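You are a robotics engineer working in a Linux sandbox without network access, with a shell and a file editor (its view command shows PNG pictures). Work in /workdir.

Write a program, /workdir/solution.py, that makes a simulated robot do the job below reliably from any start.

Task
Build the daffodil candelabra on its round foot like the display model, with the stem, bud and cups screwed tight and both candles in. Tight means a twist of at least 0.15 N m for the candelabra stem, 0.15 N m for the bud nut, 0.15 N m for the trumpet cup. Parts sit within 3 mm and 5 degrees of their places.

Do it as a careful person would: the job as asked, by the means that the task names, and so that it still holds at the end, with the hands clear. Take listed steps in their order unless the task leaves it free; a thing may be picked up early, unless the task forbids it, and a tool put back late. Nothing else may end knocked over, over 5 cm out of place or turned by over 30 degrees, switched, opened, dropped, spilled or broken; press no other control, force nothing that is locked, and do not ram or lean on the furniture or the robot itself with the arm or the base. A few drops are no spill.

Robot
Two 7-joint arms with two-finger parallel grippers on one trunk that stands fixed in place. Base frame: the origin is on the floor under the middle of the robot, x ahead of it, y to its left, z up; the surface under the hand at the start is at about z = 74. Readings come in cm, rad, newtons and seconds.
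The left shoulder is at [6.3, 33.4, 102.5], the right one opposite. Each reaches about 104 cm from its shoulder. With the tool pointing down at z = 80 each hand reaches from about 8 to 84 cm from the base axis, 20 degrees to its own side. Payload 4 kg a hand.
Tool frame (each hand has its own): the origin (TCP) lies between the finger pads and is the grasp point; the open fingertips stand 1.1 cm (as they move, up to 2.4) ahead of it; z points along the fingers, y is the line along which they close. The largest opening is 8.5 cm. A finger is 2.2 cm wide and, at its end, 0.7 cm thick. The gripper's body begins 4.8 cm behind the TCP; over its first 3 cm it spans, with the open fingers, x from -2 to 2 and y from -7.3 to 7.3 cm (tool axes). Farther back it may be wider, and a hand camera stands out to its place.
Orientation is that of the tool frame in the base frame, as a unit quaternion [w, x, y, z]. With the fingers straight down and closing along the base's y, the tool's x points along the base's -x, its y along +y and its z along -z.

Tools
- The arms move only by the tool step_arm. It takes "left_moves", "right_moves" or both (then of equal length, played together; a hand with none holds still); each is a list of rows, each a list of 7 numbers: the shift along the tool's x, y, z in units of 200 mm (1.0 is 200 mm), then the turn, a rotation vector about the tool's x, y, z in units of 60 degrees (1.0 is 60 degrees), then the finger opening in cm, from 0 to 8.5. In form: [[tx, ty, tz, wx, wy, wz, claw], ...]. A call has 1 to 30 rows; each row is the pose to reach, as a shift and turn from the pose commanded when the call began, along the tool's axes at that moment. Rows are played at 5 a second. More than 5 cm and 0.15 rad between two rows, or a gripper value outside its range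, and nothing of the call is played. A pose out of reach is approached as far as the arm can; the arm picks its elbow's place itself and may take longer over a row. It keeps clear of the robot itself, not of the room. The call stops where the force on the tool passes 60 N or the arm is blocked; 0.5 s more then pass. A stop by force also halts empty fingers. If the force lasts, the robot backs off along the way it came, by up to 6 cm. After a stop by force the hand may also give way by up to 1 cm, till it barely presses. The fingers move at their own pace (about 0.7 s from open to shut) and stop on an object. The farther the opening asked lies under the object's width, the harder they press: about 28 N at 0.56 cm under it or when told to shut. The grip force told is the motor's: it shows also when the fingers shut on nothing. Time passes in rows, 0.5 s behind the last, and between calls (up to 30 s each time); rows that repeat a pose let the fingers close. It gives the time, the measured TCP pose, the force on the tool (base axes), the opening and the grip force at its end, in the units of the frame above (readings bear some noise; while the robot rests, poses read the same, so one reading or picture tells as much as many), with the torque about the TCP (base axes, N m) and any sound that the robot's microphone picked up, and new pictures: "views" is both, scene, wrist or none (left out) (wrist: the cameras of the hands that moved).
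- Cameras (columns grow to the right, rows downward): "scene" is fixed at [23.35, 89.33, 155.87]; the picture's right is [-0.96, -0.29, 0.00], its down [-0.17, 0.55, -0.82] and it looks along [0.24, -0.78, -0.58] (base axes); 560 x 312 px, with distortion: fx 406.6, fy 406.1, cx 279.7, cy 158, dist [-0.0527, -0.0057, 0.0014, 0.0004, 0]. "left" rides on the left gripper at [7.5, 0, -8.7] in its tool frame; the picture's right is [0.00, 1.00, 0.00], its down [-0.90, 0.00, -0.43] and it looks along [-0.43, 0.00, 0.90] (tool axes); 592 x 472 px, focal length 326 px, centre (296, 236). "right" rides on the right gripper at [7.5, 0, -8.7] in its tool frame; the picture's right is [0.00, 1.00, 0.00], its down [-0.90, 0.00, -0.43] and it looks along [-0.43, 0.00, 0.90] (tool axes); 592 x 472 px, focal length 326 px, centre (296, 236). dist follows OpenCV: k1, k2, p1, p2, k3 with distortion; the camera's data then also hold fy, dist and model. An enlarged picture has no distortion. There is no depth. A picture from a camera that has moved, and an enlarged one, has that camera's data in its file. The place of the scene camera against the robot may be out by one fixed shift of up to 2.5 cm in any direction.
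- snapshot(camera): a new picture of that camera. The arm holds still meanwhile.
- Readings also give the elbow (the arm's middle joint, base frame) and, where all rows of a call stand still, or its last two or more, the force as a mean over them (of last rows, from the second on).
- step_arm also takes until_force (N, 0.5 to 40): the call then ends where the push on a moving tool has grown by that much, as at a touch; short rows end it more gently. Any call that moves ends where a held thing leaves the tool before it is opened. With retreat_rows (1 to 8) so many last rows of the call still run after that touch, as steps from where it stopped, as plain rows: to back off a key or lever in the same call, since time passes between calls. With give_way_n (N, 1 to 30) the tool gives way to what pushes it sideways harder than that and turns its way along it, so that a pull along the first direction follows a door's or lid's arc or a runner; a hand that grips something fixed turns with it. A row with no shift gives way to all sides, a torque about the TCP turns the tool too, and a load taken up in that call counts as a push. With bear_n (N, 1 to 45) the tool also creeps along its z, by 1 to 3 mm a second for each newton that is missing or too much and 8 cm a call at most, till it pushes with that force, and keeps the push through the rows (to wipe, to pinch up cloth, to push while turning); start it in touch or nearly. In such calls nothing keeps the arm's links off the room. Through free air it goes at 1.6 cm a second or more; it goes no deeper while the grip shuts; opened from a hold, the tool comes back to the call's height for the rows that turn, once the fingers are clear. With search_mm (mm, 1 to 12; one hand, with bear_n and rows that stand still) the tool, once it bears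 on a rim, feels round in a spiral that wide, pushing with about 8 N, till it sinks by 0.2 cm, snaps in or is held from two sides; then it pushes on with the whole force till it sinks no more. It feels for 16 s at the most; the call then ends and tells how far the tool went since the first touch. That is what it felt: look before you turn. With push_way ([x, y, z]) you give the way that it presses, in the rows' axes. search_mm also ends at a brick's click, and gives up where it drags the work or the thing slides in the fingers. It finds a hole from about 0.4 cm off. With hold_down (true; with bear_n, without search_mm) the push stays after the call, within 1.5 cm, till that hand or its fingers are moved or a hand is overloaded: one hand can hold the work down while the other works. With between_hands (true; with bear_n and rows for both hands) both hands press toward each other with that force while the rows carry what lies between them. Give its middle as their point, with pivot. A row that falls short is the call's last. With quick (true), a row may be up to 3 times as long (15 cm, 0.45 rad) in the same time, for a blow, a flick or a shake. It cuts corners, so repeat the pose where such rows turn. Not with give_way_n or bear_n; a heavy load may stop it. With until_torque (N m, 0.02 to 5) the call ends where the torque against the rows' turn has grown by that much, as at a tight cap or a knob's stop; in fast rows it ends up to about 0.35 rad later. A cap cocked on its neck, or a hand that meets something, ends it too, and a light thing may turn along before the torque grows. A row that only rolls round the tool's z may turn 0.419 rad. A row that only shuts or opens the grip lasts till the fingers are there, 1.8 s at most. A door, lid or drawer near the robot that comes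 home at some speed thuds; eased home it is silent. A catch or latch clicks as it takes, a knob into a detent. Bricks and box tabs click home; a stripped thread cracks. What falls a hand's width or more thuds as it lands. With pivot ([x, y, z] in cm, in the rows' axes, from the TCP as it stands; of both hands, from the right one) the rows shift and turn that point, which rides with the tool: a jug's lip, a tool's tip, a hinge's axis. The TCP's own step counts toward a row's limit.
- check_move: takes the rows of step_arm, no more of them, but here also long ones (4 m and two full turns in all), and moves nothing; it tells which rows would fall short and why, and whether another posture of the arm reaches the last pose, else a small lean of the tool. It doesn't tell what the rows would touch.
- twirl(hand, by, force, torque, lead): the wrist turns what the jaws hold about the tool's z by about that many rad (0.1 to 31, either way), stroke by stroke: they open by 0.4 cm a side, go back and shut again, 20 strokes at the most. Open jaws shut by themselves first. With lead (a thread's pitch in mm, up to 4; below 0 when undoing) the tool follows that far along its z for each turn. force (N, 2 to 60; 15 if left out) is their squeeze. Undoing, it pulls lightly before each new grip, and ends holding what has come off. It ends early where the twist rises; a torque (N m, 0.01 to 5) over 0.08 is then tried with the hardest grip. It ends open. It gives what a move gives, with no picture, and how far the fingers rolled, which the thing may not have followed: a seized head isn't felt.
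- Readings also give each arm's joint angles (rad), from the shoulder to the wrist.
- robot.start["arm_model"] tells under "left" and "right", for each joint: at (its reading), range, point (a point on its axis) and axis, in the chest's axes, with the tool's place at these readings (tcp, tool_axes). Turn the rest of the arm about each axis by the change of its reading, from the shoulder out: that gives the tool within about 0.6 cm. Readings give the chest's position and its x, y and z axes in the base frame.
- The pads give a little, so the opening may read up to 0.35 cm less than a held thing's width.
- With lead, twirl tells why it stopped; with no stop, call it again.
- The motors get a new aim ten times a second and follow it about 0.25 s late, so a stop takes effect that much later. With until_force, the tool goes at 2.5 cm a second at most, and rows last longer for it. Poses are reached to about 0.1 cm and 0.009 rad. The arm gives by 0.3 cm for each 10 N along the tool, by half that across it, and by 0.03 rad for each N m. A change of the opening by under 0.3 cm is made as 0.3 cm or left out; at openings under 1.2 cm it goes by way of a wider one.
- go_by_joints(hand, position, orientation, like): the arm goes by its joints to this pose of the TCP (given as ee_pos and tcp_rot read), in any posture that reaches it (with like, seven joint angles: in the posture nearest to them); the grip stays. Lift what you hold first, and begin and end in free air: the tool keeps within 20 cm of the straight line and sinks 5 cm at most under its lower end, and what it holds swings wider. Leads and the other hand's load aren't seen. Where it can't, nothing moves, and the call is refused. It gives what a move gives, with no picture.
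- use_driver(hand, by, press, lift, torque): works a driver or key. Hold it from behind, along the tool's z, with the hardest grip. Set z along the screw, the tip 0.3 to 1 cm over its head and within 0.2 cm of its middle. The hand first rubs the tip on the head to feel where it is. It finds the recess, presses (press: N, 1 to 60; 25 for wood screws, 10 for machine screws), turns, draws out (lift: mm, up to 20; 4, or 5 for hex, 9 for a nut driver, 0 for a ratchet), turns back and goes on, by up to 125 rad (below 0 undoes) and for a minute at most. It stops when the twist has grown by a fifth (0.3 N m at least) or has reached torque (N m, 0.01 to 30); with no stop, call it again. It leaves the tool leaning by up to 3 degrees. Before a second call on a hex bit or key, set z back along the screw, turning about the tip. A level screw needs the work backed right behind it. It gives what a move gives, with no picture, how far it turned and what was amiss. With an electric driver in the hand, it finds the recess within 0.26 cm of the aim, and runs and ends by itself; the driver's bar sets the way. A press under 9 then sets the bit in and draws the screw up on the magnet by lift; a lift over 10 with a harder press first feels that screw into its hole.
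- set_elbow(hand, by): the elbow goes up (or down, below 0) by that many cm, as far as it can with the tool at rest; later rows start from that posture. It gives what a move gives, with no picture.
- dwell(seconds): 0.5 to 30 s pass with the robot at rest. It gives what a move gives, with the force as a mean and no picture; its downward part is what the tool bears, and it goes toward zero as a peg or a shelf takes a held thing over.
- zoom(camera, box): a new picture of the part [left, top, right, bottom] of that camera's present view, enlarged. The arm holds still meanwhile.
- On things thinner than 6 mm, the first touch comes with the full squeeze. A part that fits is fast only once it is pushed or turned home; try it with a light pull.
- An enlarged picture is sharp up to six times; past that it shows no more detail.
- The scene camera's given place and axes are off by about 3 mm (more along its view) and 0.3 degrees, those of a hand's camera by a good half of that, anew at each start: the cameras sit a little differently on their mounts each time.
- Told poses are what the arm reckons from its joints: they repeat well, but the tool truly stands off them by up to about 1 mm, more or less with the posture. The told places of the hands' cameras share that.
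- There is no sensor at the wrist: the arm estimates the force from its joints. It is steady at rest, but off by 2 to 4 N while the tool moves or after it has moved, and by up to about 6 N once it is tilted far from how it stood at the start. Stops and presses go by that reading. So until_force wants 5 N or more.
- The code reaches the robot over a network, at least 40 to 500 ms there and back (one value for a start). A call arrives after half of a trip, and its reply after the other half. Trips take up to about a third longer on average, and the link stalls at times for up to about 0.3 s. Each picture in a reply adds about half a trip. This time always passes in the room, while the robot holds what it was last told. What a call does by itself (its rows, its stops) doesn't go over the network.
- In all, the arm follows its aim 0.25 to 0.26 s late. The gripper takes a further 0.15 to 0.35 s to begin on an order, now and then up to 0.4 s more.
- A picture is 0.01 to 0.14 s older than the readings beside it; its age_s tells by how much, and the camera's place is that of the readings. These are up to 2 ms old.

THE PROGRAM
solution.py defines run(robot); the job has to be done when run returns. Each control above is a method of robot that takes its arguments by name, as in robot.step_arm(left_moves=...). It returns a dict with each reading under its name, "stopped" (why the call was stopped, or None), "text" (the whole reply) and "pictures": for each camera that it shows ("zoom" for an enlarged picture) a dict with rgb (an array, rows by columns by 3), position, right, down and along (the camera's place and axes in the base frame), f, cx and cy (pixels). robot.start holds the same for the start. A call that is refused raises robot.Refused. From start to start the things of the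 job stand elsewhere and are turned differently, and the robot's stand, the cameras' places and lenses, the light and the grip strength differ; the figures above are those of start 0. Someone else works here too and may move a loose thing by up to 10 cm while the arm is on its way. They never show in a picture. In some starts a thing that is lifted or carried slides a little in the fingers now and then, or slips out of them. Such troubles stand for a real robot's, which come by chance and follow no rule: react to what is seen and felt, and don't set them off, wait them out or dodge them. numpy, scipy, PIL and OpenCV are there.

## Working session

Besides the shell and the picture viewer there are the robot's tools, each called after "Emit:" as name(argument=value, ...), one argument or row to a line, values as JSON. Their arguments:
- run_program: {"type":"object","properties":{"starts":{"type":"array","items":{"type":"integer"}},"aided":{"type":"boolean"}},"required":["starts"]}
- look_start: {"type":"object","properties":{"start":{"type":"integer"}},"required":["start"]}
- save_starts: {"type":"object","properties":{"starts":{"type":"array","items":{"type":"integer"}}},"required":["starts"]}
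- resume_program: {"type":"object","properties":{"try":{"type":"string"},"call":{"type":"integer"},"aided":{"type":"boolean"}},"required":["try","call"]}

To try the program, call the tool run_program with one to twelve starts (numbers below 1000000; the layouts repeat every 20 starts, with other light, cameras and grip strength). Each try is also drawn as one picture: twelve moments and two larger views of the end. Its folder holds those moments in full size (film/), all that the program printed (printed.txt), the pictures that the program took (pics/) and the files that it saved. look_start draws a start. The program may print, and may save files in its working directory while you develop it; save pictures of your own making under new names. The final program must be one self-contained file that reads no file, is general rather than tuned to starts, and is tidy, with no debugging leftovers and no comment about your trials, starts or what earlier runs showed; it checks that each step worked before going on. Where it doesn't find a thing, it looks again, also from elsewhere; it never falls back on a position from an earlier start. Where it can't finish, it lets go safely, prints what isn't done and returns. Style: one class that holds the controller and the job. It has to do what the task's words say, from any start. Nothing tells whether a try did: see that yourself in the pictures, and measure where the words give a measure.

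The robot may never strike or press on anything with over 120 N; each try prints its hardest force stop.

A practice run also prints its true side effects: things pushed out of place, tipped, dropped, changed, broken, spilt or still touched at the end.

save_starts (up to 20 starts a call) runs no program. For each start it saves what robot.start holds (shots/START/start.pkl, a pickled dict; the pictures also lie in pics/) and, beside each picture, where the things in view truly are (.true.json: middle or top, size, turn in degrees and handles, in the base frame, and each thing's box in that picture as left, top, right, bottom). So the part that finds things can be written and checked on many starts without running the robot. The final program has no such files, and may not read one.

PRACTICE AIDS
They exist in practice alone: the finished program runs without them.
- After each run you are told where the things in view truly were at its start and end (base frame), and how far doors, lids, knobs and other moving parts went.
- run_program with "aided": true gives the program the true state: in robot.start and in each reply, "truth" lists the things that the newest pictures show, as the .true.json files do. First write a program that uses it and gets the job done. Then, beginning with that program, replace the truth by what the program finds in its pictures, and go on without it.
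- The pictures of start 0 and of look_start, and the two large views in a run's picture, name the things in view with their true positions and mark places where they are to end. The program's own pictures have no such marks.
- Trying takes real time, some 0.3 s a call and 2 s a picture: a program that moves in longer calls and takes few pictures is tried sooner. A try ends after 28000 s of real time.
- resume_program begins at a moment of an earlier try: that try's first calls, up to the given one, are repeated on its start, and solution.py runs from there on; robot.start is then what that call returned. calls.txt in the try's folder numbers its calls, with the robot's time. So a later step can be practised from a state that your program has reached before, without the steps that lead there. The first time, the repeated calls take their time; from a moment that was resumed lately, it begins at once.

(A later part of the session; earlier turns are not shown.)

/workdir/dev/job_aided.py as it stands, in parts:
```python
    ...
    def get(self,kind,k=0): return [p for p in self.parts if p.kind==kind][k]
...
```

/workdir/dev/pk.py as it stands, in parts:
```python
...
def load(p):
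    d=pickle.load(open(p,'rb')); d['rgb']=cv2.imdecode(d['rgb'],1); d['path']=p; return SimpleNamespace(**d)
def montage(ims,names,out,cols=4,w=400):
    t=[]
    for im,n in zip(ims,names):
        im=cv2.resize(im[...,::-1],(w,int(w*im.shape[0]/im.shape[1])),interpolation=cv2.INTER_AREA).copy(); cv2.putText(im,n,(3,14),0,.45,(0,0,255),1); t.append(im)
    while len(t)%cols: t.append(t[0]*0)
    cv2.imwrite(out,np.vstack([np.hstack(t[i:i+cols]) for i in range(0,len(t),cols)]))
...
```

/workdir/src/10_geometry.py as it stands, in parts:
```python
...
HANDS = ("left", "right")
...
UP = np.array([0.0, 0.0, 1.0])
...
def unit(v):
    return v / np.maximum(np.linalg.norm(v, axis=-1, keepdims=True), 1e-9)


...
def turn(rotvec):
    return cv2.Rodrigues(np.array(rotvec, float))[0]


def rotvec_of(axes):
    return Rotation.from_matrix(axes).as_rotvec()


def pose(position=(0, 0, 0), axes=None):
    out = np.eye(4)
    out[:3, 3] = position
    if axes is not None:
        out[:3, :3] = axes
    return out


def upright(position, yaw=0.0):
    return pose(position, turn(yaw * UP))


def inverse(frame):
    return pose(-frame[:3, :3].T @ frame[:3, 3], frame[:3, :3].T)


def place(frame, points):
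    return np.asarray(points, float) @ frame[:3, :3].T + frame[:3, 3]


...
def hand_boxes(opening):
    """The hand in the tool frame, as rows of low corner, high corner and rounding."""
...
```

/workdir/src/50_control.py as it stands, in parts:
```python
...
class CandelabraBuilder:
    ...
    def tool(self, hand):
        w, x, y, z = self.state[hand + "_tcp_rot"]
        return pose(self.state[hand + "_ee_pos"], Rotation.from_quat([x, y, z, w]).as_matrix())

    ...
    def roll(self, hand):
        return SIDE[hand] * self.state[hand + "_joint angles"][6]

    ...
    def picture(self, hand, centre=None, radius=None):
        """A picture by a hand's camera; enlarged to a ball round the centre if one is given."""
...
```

View /workdir/view/m.png

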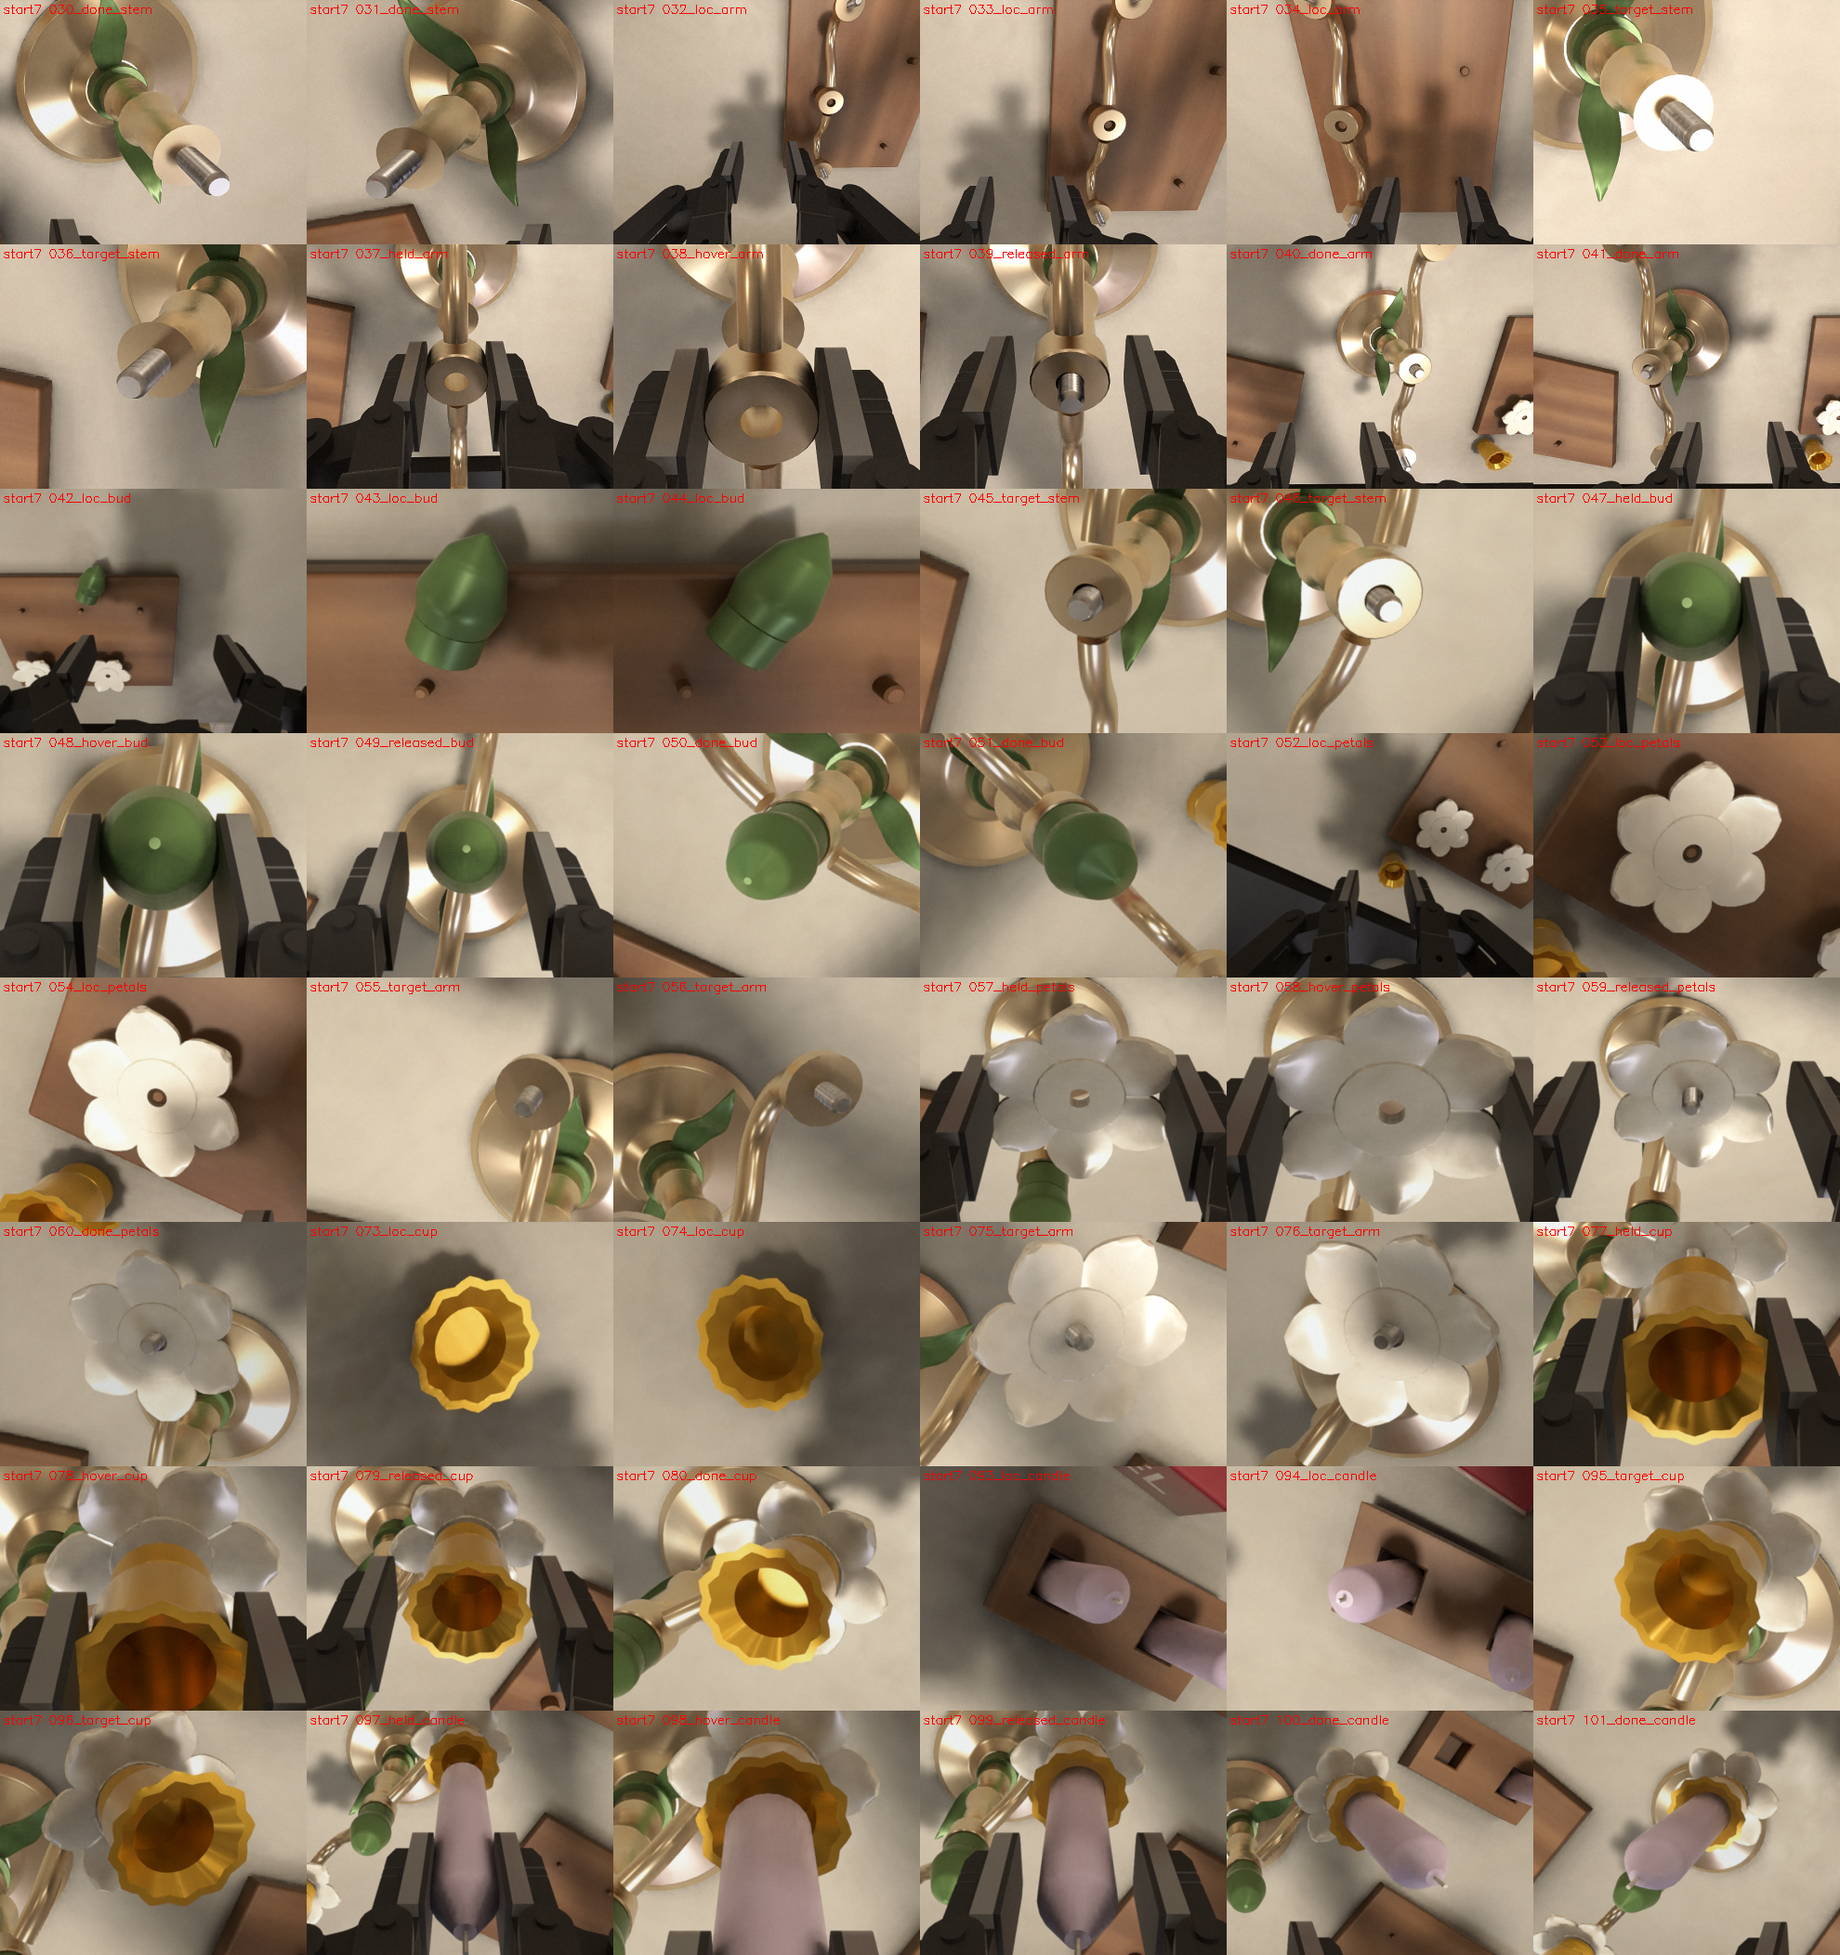

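```bash
cd /workdir; cat > src/20_parts.py <<'E'


# ---------------------------------------------------------------- shapes
# A part's frame lies in the middle of its underside, z up along its axis, x along its length.
# A shape is made of skins; a skin is a row of rings of points.

def turned(outline, at=(0, 0, 0), count=36):
    """A skin from an outline of radius and height that runs from below, round the outside, to the top."""
    angles = np.arange(count) * 2 * np.pi / count
    return np.array([np.c_[radius * np.cos(angles), radius * np.sin(angles), np.zeros(count) + height] + at
                     for radius, height in outline])


def swept(path, section):
    """A skin along a path of x, z, half width and half thickness."""
    path = np.array(path, float)
    along = unit(np.gradient(path[:, :2], axis=0))
    return np.array([[(x - dz * thick * up, wide * aside, z + dx * thick * up) for aside, up in section]
                     for (x, z, wide, thick), (dx, dz) in zip(path, along)])


def block(low, high):
    corners = np.array([[low[0], low[1]], [high[0], low[1]], [high[0], high[1]], [low[0], high[1]]])
    middle = np.tile(corners.mean(0), (4, 1))
    return np.array([np.c_[ring, np.full(4, z)] for ring, z in
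                     ((middle, low[2]), (corners, low[2]), (corners, high[2]), (middle, high[2]))])


def both_ends(*skins):
    return [skin * flip for skin in skins for flip in ((1, 1, 1), (-1, -1, 1))]


def stud(radius, base, top):
    return [(radius, base), (radius, top - 0.12), (radius - 0.12, top), (0, top)]


def washer(bore, radius, height):
    return turned([(bore, height / 2), (bore, 0), (radius, 0), (radius, height), (bore, height), (bore, height / 2)])


def mesh_of(skins):
    """The faces of the skins, and their edges, each with the normals of the faces at its sides."""
    faces, normals, edges, sides = [], [], [], []
    for rings in skins:
        beside = np.roll(rings, -1, 1)
        normal = unit(np.cross(beside[1:] - rings[:-1], rings[1:] - beside[:-1]))
        faces.append(np.stack([rings[:-1], beside[:-1], beside[1:], rings[1:]], 2).reshape(-1, 4, 3))
        normals.append(normal.reshape(-1, 3))
        edges += [np.stack([rings[1:-1], beside[1:-1]], 2), np.stack([rings[:-1], rings[1:]], 2)]
        sides += [np.stack([normal[:-1], normal[1:]], 2), np.stack([np.roll(normal, 1, 1), normal], 2)]
    edges, sides = (np.vstack([item.reshape(-1, 2, 3) for item in items]) for items in (edges, sides))
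    return SimpleNamespace(faces=np.vstack(faces), normals=np.vstack(normals), edges=edges, sides=sides,
                           sharp=np.sum(sides[:, 0] * sides[:, 1], 1) < 0.85)


def cloud_of(mesh, spacing=0.5):
    """Points all over a mesh."""
    shares = np.linspace(0, 1, 24)[:, None, None]
    points = (mesh.edges[:, 0] * shares + mesh.edges[:, 1] * (1 - shares)).reshape(-1, 3)
    points = points[np.argsort(-np.linalg.norm(points - points.mean(0), axis=1))]
    return points[np.unique(np.floor(points / spacing), axis=0, return_index=True)[1]]


ROUND = [(np.cos(a), np.sin(a)) for a in np.arange(14) * 2 * np.pi / 14]
FLAT = [(1, -1), (1, 1), (-1, 1), (-1, -1)]
ARM_SPAN = 8.0
ARM_TUBE = [(1.4, 0.75), (2.5, 0.5), (3.3, 0.05), (4.2, -0.65), (5.0, -1.1), (5.9, -1.25), (6.8, -1.0),
            (7.5, -0.4), (7.9, 0.4)]
LEAF = [(1.5, 0.8, 0.35, 0.05), (2.3, 1.2, 0.65, 0.05), (3.0, 2.0, 0.8, 0.05), (3.6, 3.0, 0.75, 0.05),
        (4.3, 3.7, 0.5, 0.05), (5.0, 3.95, 0.25, 0.05), (5.6, 4.1, 0.04, 0.05)]
SCALLOPS = np.resize([1.0, 0.92], 24)
LOBES = np.resize([3.1, 2.85, 2.5, 1.95, 2.5, 2.85], 36)
LOBE_RISE = np.resize([0.7, 0.65, 0.5, 0.35, 0.5, 0.65], 36)

SKINS = {
    "foot": [turned([(0, 0), (5.55, 0), (5.55, 0.25), (5.0, 0.65), (2.5, 1.55), (1.6, 2.25)]
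                    + stud(0.4, 2.25, 4.7), count=48)],
    "collar": [washer(0.44, 1.5, 1.5), *both_ends(swept(LEAF, FLAT))],
    "stem": [turned([(0, 0), (1.15, 0), (1.15, 1.1), (0.95, 1.7), (0.95, 3.6), (1.25, 4.4), (0.95, 5.2), (0.95, 7.8),
                     (1.15, 8.5)] + stud(0.4, 8.5, 10.8))],
    "arm": [washer(0.44, 1.25, 1.5), *both_ends(
        swept([(x, z, 0.45, 0.45) for x, z in ARM_TUBE], ROUND),
        turned([(0, 0.4), (0.45, 0.4), (1.1, 1.4), (1.1, 2.1)] + stud(0.3, 2.1, 3.4), (ARM_SPAN, 0, 0), 24))],
    "bud": [turned([(0, 0), (1.15, 0), (1.15, 1.2), (1.3, 2.0), (0.9, 3.4), (0.1, 4.2), (0, 4.2)])],
    "petals": [washer(0.34, 1.35, 0.45),
               turned([(1.3, 0.1), (LOBES, LOBE_RISE - 0.1), (LOBES, LOBE_RISE), (1.3, 0.3)])],
    "cup": [turned([(0, 0), (1.25, 0), (1.25, 1.0), (1.5, 1.5), (1.5, 3.1), (1.83 * SCALLOPS, 3.8),
                    (1.63 * SCALLOPS, 3.8), (1.1, 3.1), (1.1, 1.45), (0, 1.45)], count=24)],
    "candle": [turned([(0, 0), (1.05, 0), (1.05, 8.8), (0.3, 10.0), (0, 10.0)])],
}
MESHES = {kind: mesh_of(skins) for kind, skins in SKINS.items()}
CLOUDS = {kind: cloud_of(mesh) for kind, mesh in MESHES.items()}
E
cat > src/30_vision.py <<'E'


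# ---------------------------------------------------------------- matching shapes to pictures

def view_of(rgb, f, centre, frame, hand_cover=None):
    """A picture with its camera, made ready for matching."""
    lab = cv2.cvtColor(rgb.astype(np.float32) / 255, cv2.COLOR_RGB2Lab) * np.float32([1, 1.4, 1.4])
    lab = cv2.GaussianBlur(lab, (0, 0), 1.0)
    grain = np.median(np.linalg.norm(lab[:, 2:] - lab[:, :-2], axis=2))
    return SimpleNamespace(rgb=rgb, lab=lab, grain=grain + 0.4, f=f, centre=np.array(centre) - 0.5, frame=frame,
                           cover=hand_cover or [])


def project(view, points):
    local = (points - view.frame[:3, 3]) @ view.frame[:3, :3]
    return view.centre + view.f * local[..., :2] / np.maximum(local[..., 2:], 1.0)


def in_picture(view, pixels, margin=3):
    return np.all((pixels > margin) & (pixels < np.array(view.rgb.shape[1::-1]) - 1 - margin), axis=-1)


def hidden(view, points, mesh, frame):
    """Which of the points a mesh hides from the camera."""
    eye = place(inverse(frame), view.frame[:3, 3])
    height = np.sum((eye - mesh.faces.mean(1)) * mesh.normals, 1)
    front = height > 0
    corners, pixels = project(view, place(frame, mesh.faces[front])), project(view, points)
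    low, high = corners.min(1), corners.max(1)
    point, face = np.nonzero((pixels[:, None, 0] >= low[:, 0]) & (pixels[:, None, 0] <= high[:, 0])
                             & (pixels[:, None, 1] >= low[:, 1]) & (pixels[:, None, 1] <= high[:, 1]))
    spokes = corners[face] - pixels[point, None]
    onward = np.roll(spokes, -1, 1)
    inside = np.all(spokes[..., 0] * onward[..., 1] - spokes[..., 1] * onward[..., 0] <= 1e-6, axis=1)
    rays = eye - place(inverse(frame), points[point])
    reach = height[front][face] / np.maximum(np.sum(rays * mesh.normals[front][face], 1), 1e-9)
    before = (1 - reach) * np.linalg.norm(rays, axis=1) > 0.15
    return np.isin(np.arange(len(points)), point[inside & before])


def outline(view, mesh, frame, cover=(), spacing=5.0, near=None):
    """Points on the edges that a shape shows in a picture, and the edges' normals in the picture."""
    eye = place(inverse(frame), view.frame[:3, 3])
    facing = np.einsum("ijk,ik->ij", mesh.sides, eye - mesh.edges.mean(1)) > 0
    edges = place(frame, mesh.edges[(facing[:, 0] != facing[:, 1]) | (mesh.sharp & facing[:, 0])])
    runs = np.diff(project(view, edges), axis=1)[:, 0]
    lengths = np.minimum(np.linalg.norm(runs, axis=1), 1500)
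    ends = np.cumsum(lengths)
    marks = np.arange(spacing / 2, ends[-1], spacing)
    edge = np.searchsorted(ends, marks)
    shares = ((ends[edge] - marks) / lengths[edge])[:, None]
    points = edges[edge, 0] * shares + edges[edge, 1] * (1 - shares)
    normals = unit(runs[edge, ::-1] * (1, -1))
    keep = np.ones(len(points), bool)
    if cover is not None:
        keep = in_picture(view, project(view, points))
    if near is not None:
        keep &= np.linalg.norm(points - place(frame, near[0]), axis=1) < near[1]
    for other, where in [(mesh, frame)] + ([] if cover is None else [*cover, *view.cover]):
        keep[keep] = ~hidden(view, points[keep], other, where)
    return points[keep], normals[keep]


def edges_across(view, pixels, normals, reach):
    """Where and how strongly the picture has edges along each normal."""
    steps = np.arange(-reach - 2, reach + 3, dtype=float)
    along = normals[:, ::-1] * (1, -1)
    strips = 0
    for aside in (-2, 0, 2):
        spots = ((pixels + aside * along)[:, None] + steps[:, None] * normals[:, None]).astype(np.float32)
        strips = strips + cv2.remap(view.lab, spots, None, cv2.INTER_LINEAR, borderMode=cv2.BORDER_REPLICATE) / 3
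    slope = np.linalg.norm(strips[:, 2:] - strips[:, :-2], axis=2)
    left, mid, right = slope[:, :-2], slope[:, 1:-1], slope[:, 2:]
    offsets = steps[2:-2] + np.clip((right - left) / np.maximum(2 * (2 * mid - left - right), 1e-6), -0.5, 0.5)
    strength = mid ** 2 / (mid ** 2 + (2.5 * view.grain) ** 2)
    return offsets, np.where((mid >= left) & (mid > right), strength ** 1.5, 0)


def fit(views, mesh, frame, spread, pivot=(0, 0, 0), cover=(), near=None, reach=0.3, axes=None):
    """Move a shape till its edges lie on those in the pictures. Gives its pose and the share of edges found.

    spread is how far the pose may be out: shifts of the pivot along, and turns about, the axes."""
    axes = np.eye(3) if axes is None else axes
    origin, change, first = place(frame, pivot), np.zeros(6), frame
    firmness = np.diag(1 / np.maximum(spread, 1e-5) ** 2)
    scales = [view.f / np.linalg.norm(origin - view.frame[:3, 3]) for view in views]
    support = 0.0
    for width in (reach, reach / 2, reach / 4, 0.0):
        span = int(max(width * max(scales), 4))
        found = []
        for view, scale in zip(views, scales):
            points, normals = outline(view, mesh, frame, cover, near=near)
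            if len(points) < 8:
                continue
            pixels = project(view, points)
            motions = [np.broadcast_to(axis, points.shape) for axis in axes.T]
            motions += [np.cross(axis, points - place(frame, pivot)) for axis in axes.T]
            slopes = np.stack([np.sum((project(view, points + 1e-3 * motion) - pixels) * normals, 1) * 1e3
                               for motion in motions], 1)
            found.append((slopes, *edges_across(view, pixels, normals, span)))
        if not found:
            return frame, 0.0
        slopes, offsets, strength = (np.vstack(items) for items in zip(*found))
        step = np.zeros(6)
        for blur in np.geomspace(max(span / 2.5, 1.2), max(span / 6, 1.0), 8):
            misses = offsets - (slopes @ step)[:, None]
            votes = strength * np.exp(-0.5 * (misses / blur) ** 2)
            weights = votes / (votes.sum(1, keepdims=True) + 0.25) / (12 * blur ** 2)
            step += np.linalg.solve((slopes.T * weights.sum(1)) @ slopes + firmness,
                                    slopes.T @ np.sum(weights * misses, 1) - firmness @ (change + step))
        change += step
        rotation = turn(axes @ change[3:]) @ first[:3, :3]
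        frame = pose(origin + axes @ change[:3] - rotation @ pivot, rotation)
        tolerance = max(1.2, 0.03 * max(scales))
        support = np.mean(np.max(strength * np.exp(-0.5 * (misses / tolerance) ** 2), axis=1))
    return frame, float(support)
E
cat > dev/vis.py <<'E'
import sys,glob,os,pickle; sys.path.insert(0,'/workdir/dev')
import numpy as np, cv2, pk
np.set_printoptions(precision=3,suppress=True,linewidth=160)
for f in('10_geometry','20_parts','30_vision'): exec(open(f'/workdir/src/{f}.py').read())
CAMERA = pose((7.54, 0.03, -8.74), np.array([[0, -0.9023, -0.4311], [1, 0, 0], [0, -0.4311, 0.9023]]))
def handmesh(w): return mesh_of([block(b[:3]-.05,b[3:6]+.05) for b in hand_boxes(w)[:8]])
def V(p,mount=None):
    d=pk.load(p); v=view_of(d.rgb,d.f,d.centre,d.tool@(CAMERA if mount is None else mount),[(handmesh(d.opening),d.tool)]); v.d=d; return v
def draw(v,items,scale=2,cover=()):
    im=cv2.resize(v.rgb,None,fx=scale,fy=scale,interpolation=cv2.INTER_CUBIC)
    for mesh,frame in items:
        p,n=outline(v,mesh,frame,cover,spacing=4)
        for u in (project(v,p)+.5)*scale-.5: cv2.circle(im,(int(round(u[0]*4)),int(round(u[1]*4))),4,(0,0,255),-1,cv2.LINE_AA,2)
    return im
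def show(ims,cols=2,w=None,names=None): pk.montage(ims,names or ['']*len(ims),'/workdir/view/m.png',cols,w or ims[0].shape[1])
E
cat > /tmp/t.py <<'E'
exec(open('/workdir/dev/vis.py').read())
import time
ims=[]
for n in(3,4):
    v=V(glob.glob(f'/workdir/runs/008_start7/v00{n}*')[0]); print(v.d.opening,v.f,v.grain); v.cover=[]
    m=mesh_of([block(b[:3],b[3:6]) for b in hand_boxes(v.d.opening)[[0,4]]])
    t=time.time(); F,s=fit([v],m,v.d.tool,[.2,.2,.2,.003,.003,.003],reach=.4); print(time.time()-t,s,inverse(v.d.tool)@F)
    ims.append(draw(v,[(m,F)],1.6))
show(ims)
E
python3 /tmp/t.py
```

```text
8.53 893.3 1.2165358
0.028536319732666016 0.570844176568134 [[ 1.     0.    -0.002 -0.118]
 [ 0.     1.    -0.004 -0.044]
 [ 0.002  0.004  1.    -0.272]
 [ 0.     0.     0.     1.   ]]
8.53 891.3 1.2117366
0.02540445327758789 0.3430742970929577 [[ 1.    -0.     0.    -0.095]
 [ 0.     1.    -0.    -0.168]
 [-0.     0.     1.     0.326]
 [ 0.     0.     0.     1.   ]]
```

View /workdir/view/m.png

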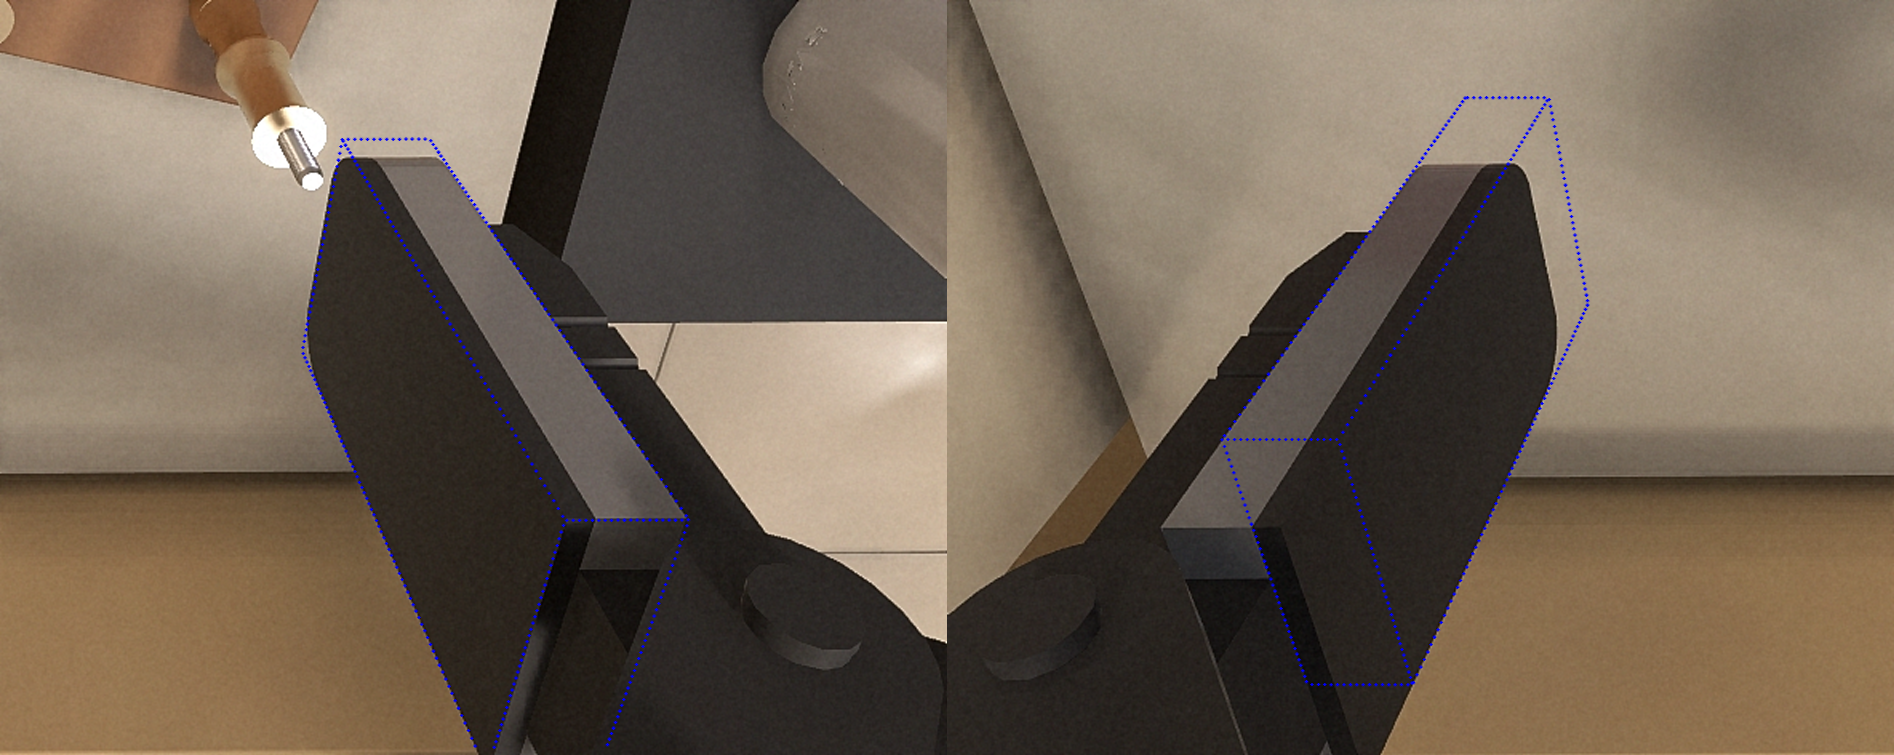

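```bash
cd /workdir; cat > /tmp/t.py <<'E'
exec(open('/workdir/dev/vis.py').read())
# told mount
ms=[]
for n in range(20):
    s=pickle.load(open(f'/workdir/shots/{n}/start.pkl','rb'))
    for h in HANDS:
        w,x,y,z=s[h+'_tcp_rot']; T=pose(s[h+'_ee_pos'],Rotation.from_quat([x,y,z,w]).as_matrix()); p=s['pictures'][h]
        ms.append(inverse(T)@pose(p['position'],np.c_[p['right'],p['down'],p['along']]))
ms=np.array(ms); np.set_printoptions(precision=4); print(ms[0::2].mean(0),ms[1::2].mean(0),ms.std(0),sep='\n'); print({k:v for k,v in p.items() if k!='rgb'})
pairs=[]
for r in sorted(glob.glob('/workdir/runs/007*')):
    fs=sorted(glob.glob(r+'/*finger.pkl'))
    for k in(0,2):
        vs=[V(f) for f in fs[k:k+2]]
        for v in vs: v.cover=[]; v.frame=CAMERA
        pairs.append(vs)
def pad(P,w=8.53):
    a,rad,tip,base,t1,t2=P
    arc=np.radians([0,22.5,45,67.5,90]); sec=[(a,base)]+[(a-rad+rad*np.cos(t),tip-rad+rad*np.sin(t)) for t in arc]
    sec=np.array(sec+[(-x,z) for x,z in sec[::-1]])
    sk=[]
    for y0,y1 in((0,t1),(t1,t2)):
        mid=np.tile(sec.mean(0),(len(sec),1))
        sk.append(np.array([np.c_[r[:,0],np.full(len(r),w/2+y),r[:,1]] for r,y in((mid,y0),(sec,y0),(sec,y1),(mid,y1))])[:,::-1])
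    return mesh_of(both_ends(*sk))
P=np.array([1.1,.35,1.06,-2.69,.17,.72]); 
F=[pose() for p in pairs]
def ev(P,reach,upd=False):
    m=pad(P); out=[]
    for i,vs in enumerate(pairs):
        f,s=fit(vs,m,F[i],[.3,.3,.3,.004,.004,.004],reach=reach); out.append(s)
        if upd: F[i]=f
    return np.array(out)
print(ev(P,.45,True))
for it in range(2):
  for k,d in((0,.03),(1,.08),(2,.04),(4,.02),(5,.03)):
    c=[P+np.eye(6)[k]*d*j for j in(-2,-1,0,1,2)]; sc=[ev(q,.08).mean() for q in c]; P=c[int(np.argmax(sc))]; print(k,np.array(sc),P)
print(ev(P,.3,True)); print(np.array([np.r_[f[:3,3],rotvec_of(f[:3,:3])] for f in F]))
show([draw(v,[(pad(P),F[i])],1.5) for i in(0,5) for v in pairs[i]])
E
time python3 /tmp/t.py
```

```text
[[ 0.     -0.9027 -0.4303  7.5044]
 [ 1.     -0.      0.0002  0.0006]
 [-0.0001 -0.4303  0.9027 -8.7412]
 [ 0.      0.      0.      1.    ]]
[[ 0.0001 -0.9027 -0.4303  7.5141]
 [ 1.      0.      0.0001  0.0127]
 [-0.0001 -0.4303  0.9027 -8.8248]
 [ 0.      0.      0.      1.    ]]
[[0.0011 0.0004 0.0009 0.045 ]
 [0.     0.0011 0.001  0.0539]
 [0.001  0.0009 0.0005 0.0456]
 [0.     0.     0.     0.    ]]
{'position': array([ 36.08, -14.67, 114.86]), 'right': array([-0.0012,  1.    , -0.0011]), 'down': array([0.9031, 0.0015, 0.4294]), 'along': array([ 0.4294, -0.0004, -0.9031]), 'f': 326.1, 'cx': 296.0, 'cy': 236.0, 'age_s': 0.047}
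[0.567  0.6488 0.6209 0.6102 0.605  0.587  0.5727 0.6239 0.5867 0.5782 0.5624 0.664 ]
0 [0.5643 0.6278 0.6014 0.5365 0.4969] [ 1.07  0.35  1.06 -2.69  0.17  0.72]
1 [0.599  0.604  0.6278 0.6453 0.6333] [ 1.07  0.43  1.06 -2.69  0.17  0.72]
2 [0.619  0.6409 0.6453 0.6265 0.5881] [ 1.07  0.43  1.06 -2.69  0.17  0.72]
4 [0.5148 0.589  0.6453 0.6557 0.6244] [ 1.07  0.43  1.06 -2.69  0.19  0.72]
5 [0.6299 0.6748 0.6557 0.5911 0.5637] [ 1.07  0.43  1.06 -2.69  0.19  0.69]
0 [0.5696 0.6276 0.6748 0.651  0.5732] [ 1.07  0.43  1.06 -2.69  0.19  0.69]
1 [0.6319 0.6513 0.6748 0.6692 0.6505] [ 1.07  0.43  1.06 -2.69  0.19  0.69]
2 [0.6671 0.6813 0.6748 0.6468 0.6102] [ 1.07  0.43  1.02 -2.69  0.19  0.69]
4 [0.6543 0.7003 0.6813 0.6187 0.471 ] [ 1.07  0.43  1.02 -2.69  0.17  0.69]
5 [0.6402 0.6926 0.7003 0.6409 0.5934] [ 1.07  0.43  1.02 -2.69  0.17  0.69]
[0.6598 0.7428 0.7339 0.7055 0.712  0.664  0.6639 0.7372 0.7028 0.6697 0.6641 0.7457]
[[-0.0225 -0.0123 -0.0823  0.0019 -0.0011  0.0001]
 [-0.0894  0.086  -0.038  -0.0007 -0.0003 -0.0028]
 [ 0.0869  0.068  -0.1855  0.0002 -0.0016  0.0018]
 [ 0.0352 -0.1295 -0.0566 -0.0014 -0.0003 -0.0007]
 [ 0.1653 -0.0216  0.1105  0.0001  0.0002  0.0023]
 [ 0.3266  0.0123 -0.0483  0.0012  0.0026 -0.0005]
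 [ 0.1464 -0.0996  0.0055  0.0003 -0.0017 -0.0012]
 [ 0.0605 -0.1186 -0.3222  0.0016 -0.0015 -0.0025]
 [ 0.0268 -0.1227 -0.3894  0.0042 -0.0022 -0.0029]
 [ 0.1041  0.1654  0.143  -0.0005 -0.0024 -0.001 ]
 [ 0.1293 -0.1339 -0.1302 -0.0011  0.0011  0.0007]
 [-0.1137 -0.0355  0.046   0.0004 -0.0016 -0.0025]]
real	0m22.811s
user	0m22.660s
sys	0m0.319s
```

View /workdir/view/m.png

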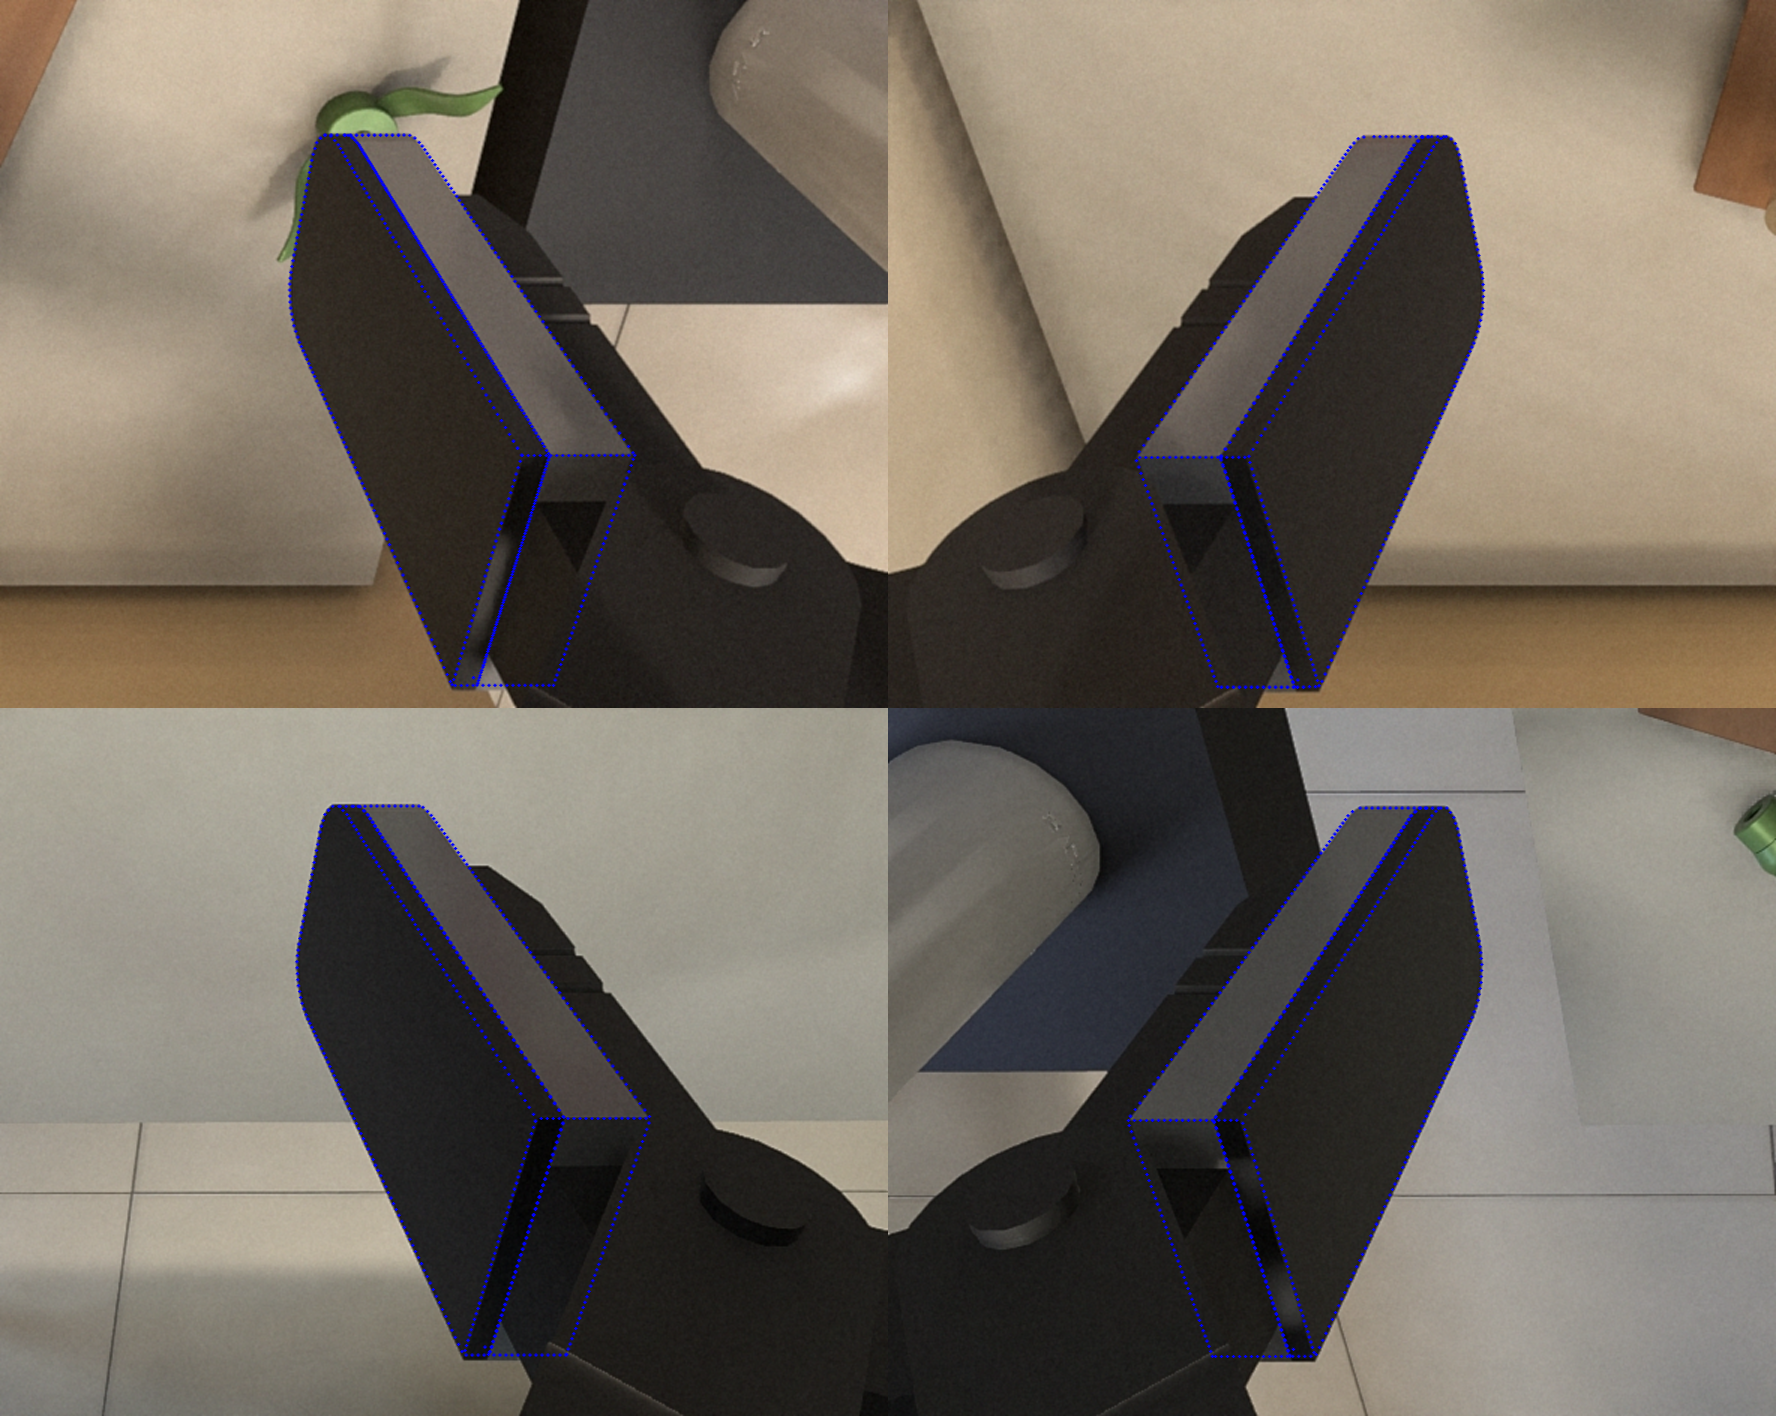

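```bash
cd /workdir; cat >> src/20_parts.py <<'E'


def pad_skins(opening):
    """The rubber pads and the plates behind them, in the tool frame, with the fingers wide open."""
    arc = np.radians([0, 22, 45, 68, 90])
    side = np.vstack([(1.07, -2.69), np.c_[0.64 + 0.43 * np.cos(arc), 0.59 + 0.43 * np.sin(arc)]])
    rim = np.vstack([side * (-1, 1), side[::-1]])
    middle = np.tile(rim.mean(0), (len(rim), 1))
    return both_ends(*[np.array([np.insert(ring, 1, opening / 2 + y, axis=1) for ring, y in
                                 ((middle, inner), (rim, inner), (rim, outer), (middle, outer))])
                       for inner, outer in ((0, 0.17), (0.17, 0.69))])
E
cat >> dev/vis.py <<'E'
NAMES={'candelabra foot':'foot','leaf collar':'collar','candelabra stem':'stem','candelabra arm':'arm','bud nut':'bud','petal ring':'petals','trumpet cup':'cup','lilac candle':'candle'}
_m={}
def mounts(run):
    if run not in _m:
        fs=sorted(glob.glob(run+'/*finger.pkl')); out={}
        for k in(0,2):
            vs=[V(f) for f in fs[k:k+2]]
            for v in vs: v.cover=[]; v.frame=CAMERA
            F,s=fit(vs,mesh_of(pad_skins(8.53)),pose(),[.3,.3,.3,.003,.003,.003],reach=.5)
            out[vs[0].d.hand]=inverse(F)@CAMERA
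        _m[run]=out
    return _m[run]
def VM(p):
    d=pk.load(p); return V(p,mounts(os.path.dirname(p))[d.hand])
HC={'foot':2.35,'collar':2.1,'stem':5.4,'arm':0.85,'bud':2.1,'petals':.4,'cup':1.9,'candle':5}
def pairs(tag,kind,runs='00[78]*'):
    out=[]
    for r in sorted(glob.glob('/workdir/runs/'+runs)):
        fs=sorted(glob.glob(f'{r}/v*_{tag}_{kind}.pkl')); fs=[f for f in fs if pk.load(f).aim is not None]
        for a,b in zip(fs,fs[1:]):
            if int(os.path.basename(b)[1:4])-int(os.path.basename(a)[1:4])==1: out.append((a,b))
    return out
def truthframe(v,kind):
    c=[t for t in v.d.truth if NAMES.get(t['name'])==kind]
    if not c: return None,None
    t=min(c,key=lambda t:np.linalg.norm(np.array(t['centre'])-v.d.aim))
    if t['tilt']>40: return None,t
    return upright(np.array(t['centre'])-HC[kind]*UP,np.radians(t['yaw'])),t
E
cat > /tmp/t.py <<'E'
exec(open('/workdir/dev/vis.py').read())
ims=[]
for tag,kind,k in(('loc','foot',0),('loc','collar',3),('done','stem',1),('loc','arm',1),('done','bud',2),('loc','petals',1),('done','cup',2),('done','candle',1)):
    vs=[VM(f) for f in pairs(tag,kind)[k]]; F0,t=truthframe(vs[1],kind)
    F,s=fit(vs,MESHES[kind],F0,[.3,.3,.3,.002,.002,.1],reach=.3); print(kind,round(s,2),F[:3,3]-F0[:3,3])
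    ims.append(draw(vs[0],[(MESHES[kind],F)],1.1))
show(ims,3)
E
time python3 /tmp/t.py
```

```text
foot 0.59 [-0.003  0.067  0.166]
collar 0.42 [-0.042 -0.043 -0.068]
stem 0.7 [-0.06  -0.026  0.096]
arm 0.66 [ 0.024  0.086 -0.013]
bud 0.78 [-0.14  -0.005  0.138]
petals 0.34 [-0.118  0.025  0.259]
cup 0.32 [-0.039  0.006  0.281]
candle 0.55 [-0.174  0.     0.111]
real	0m5.131s
user	0m4.790s
sys	0m0.429s
```

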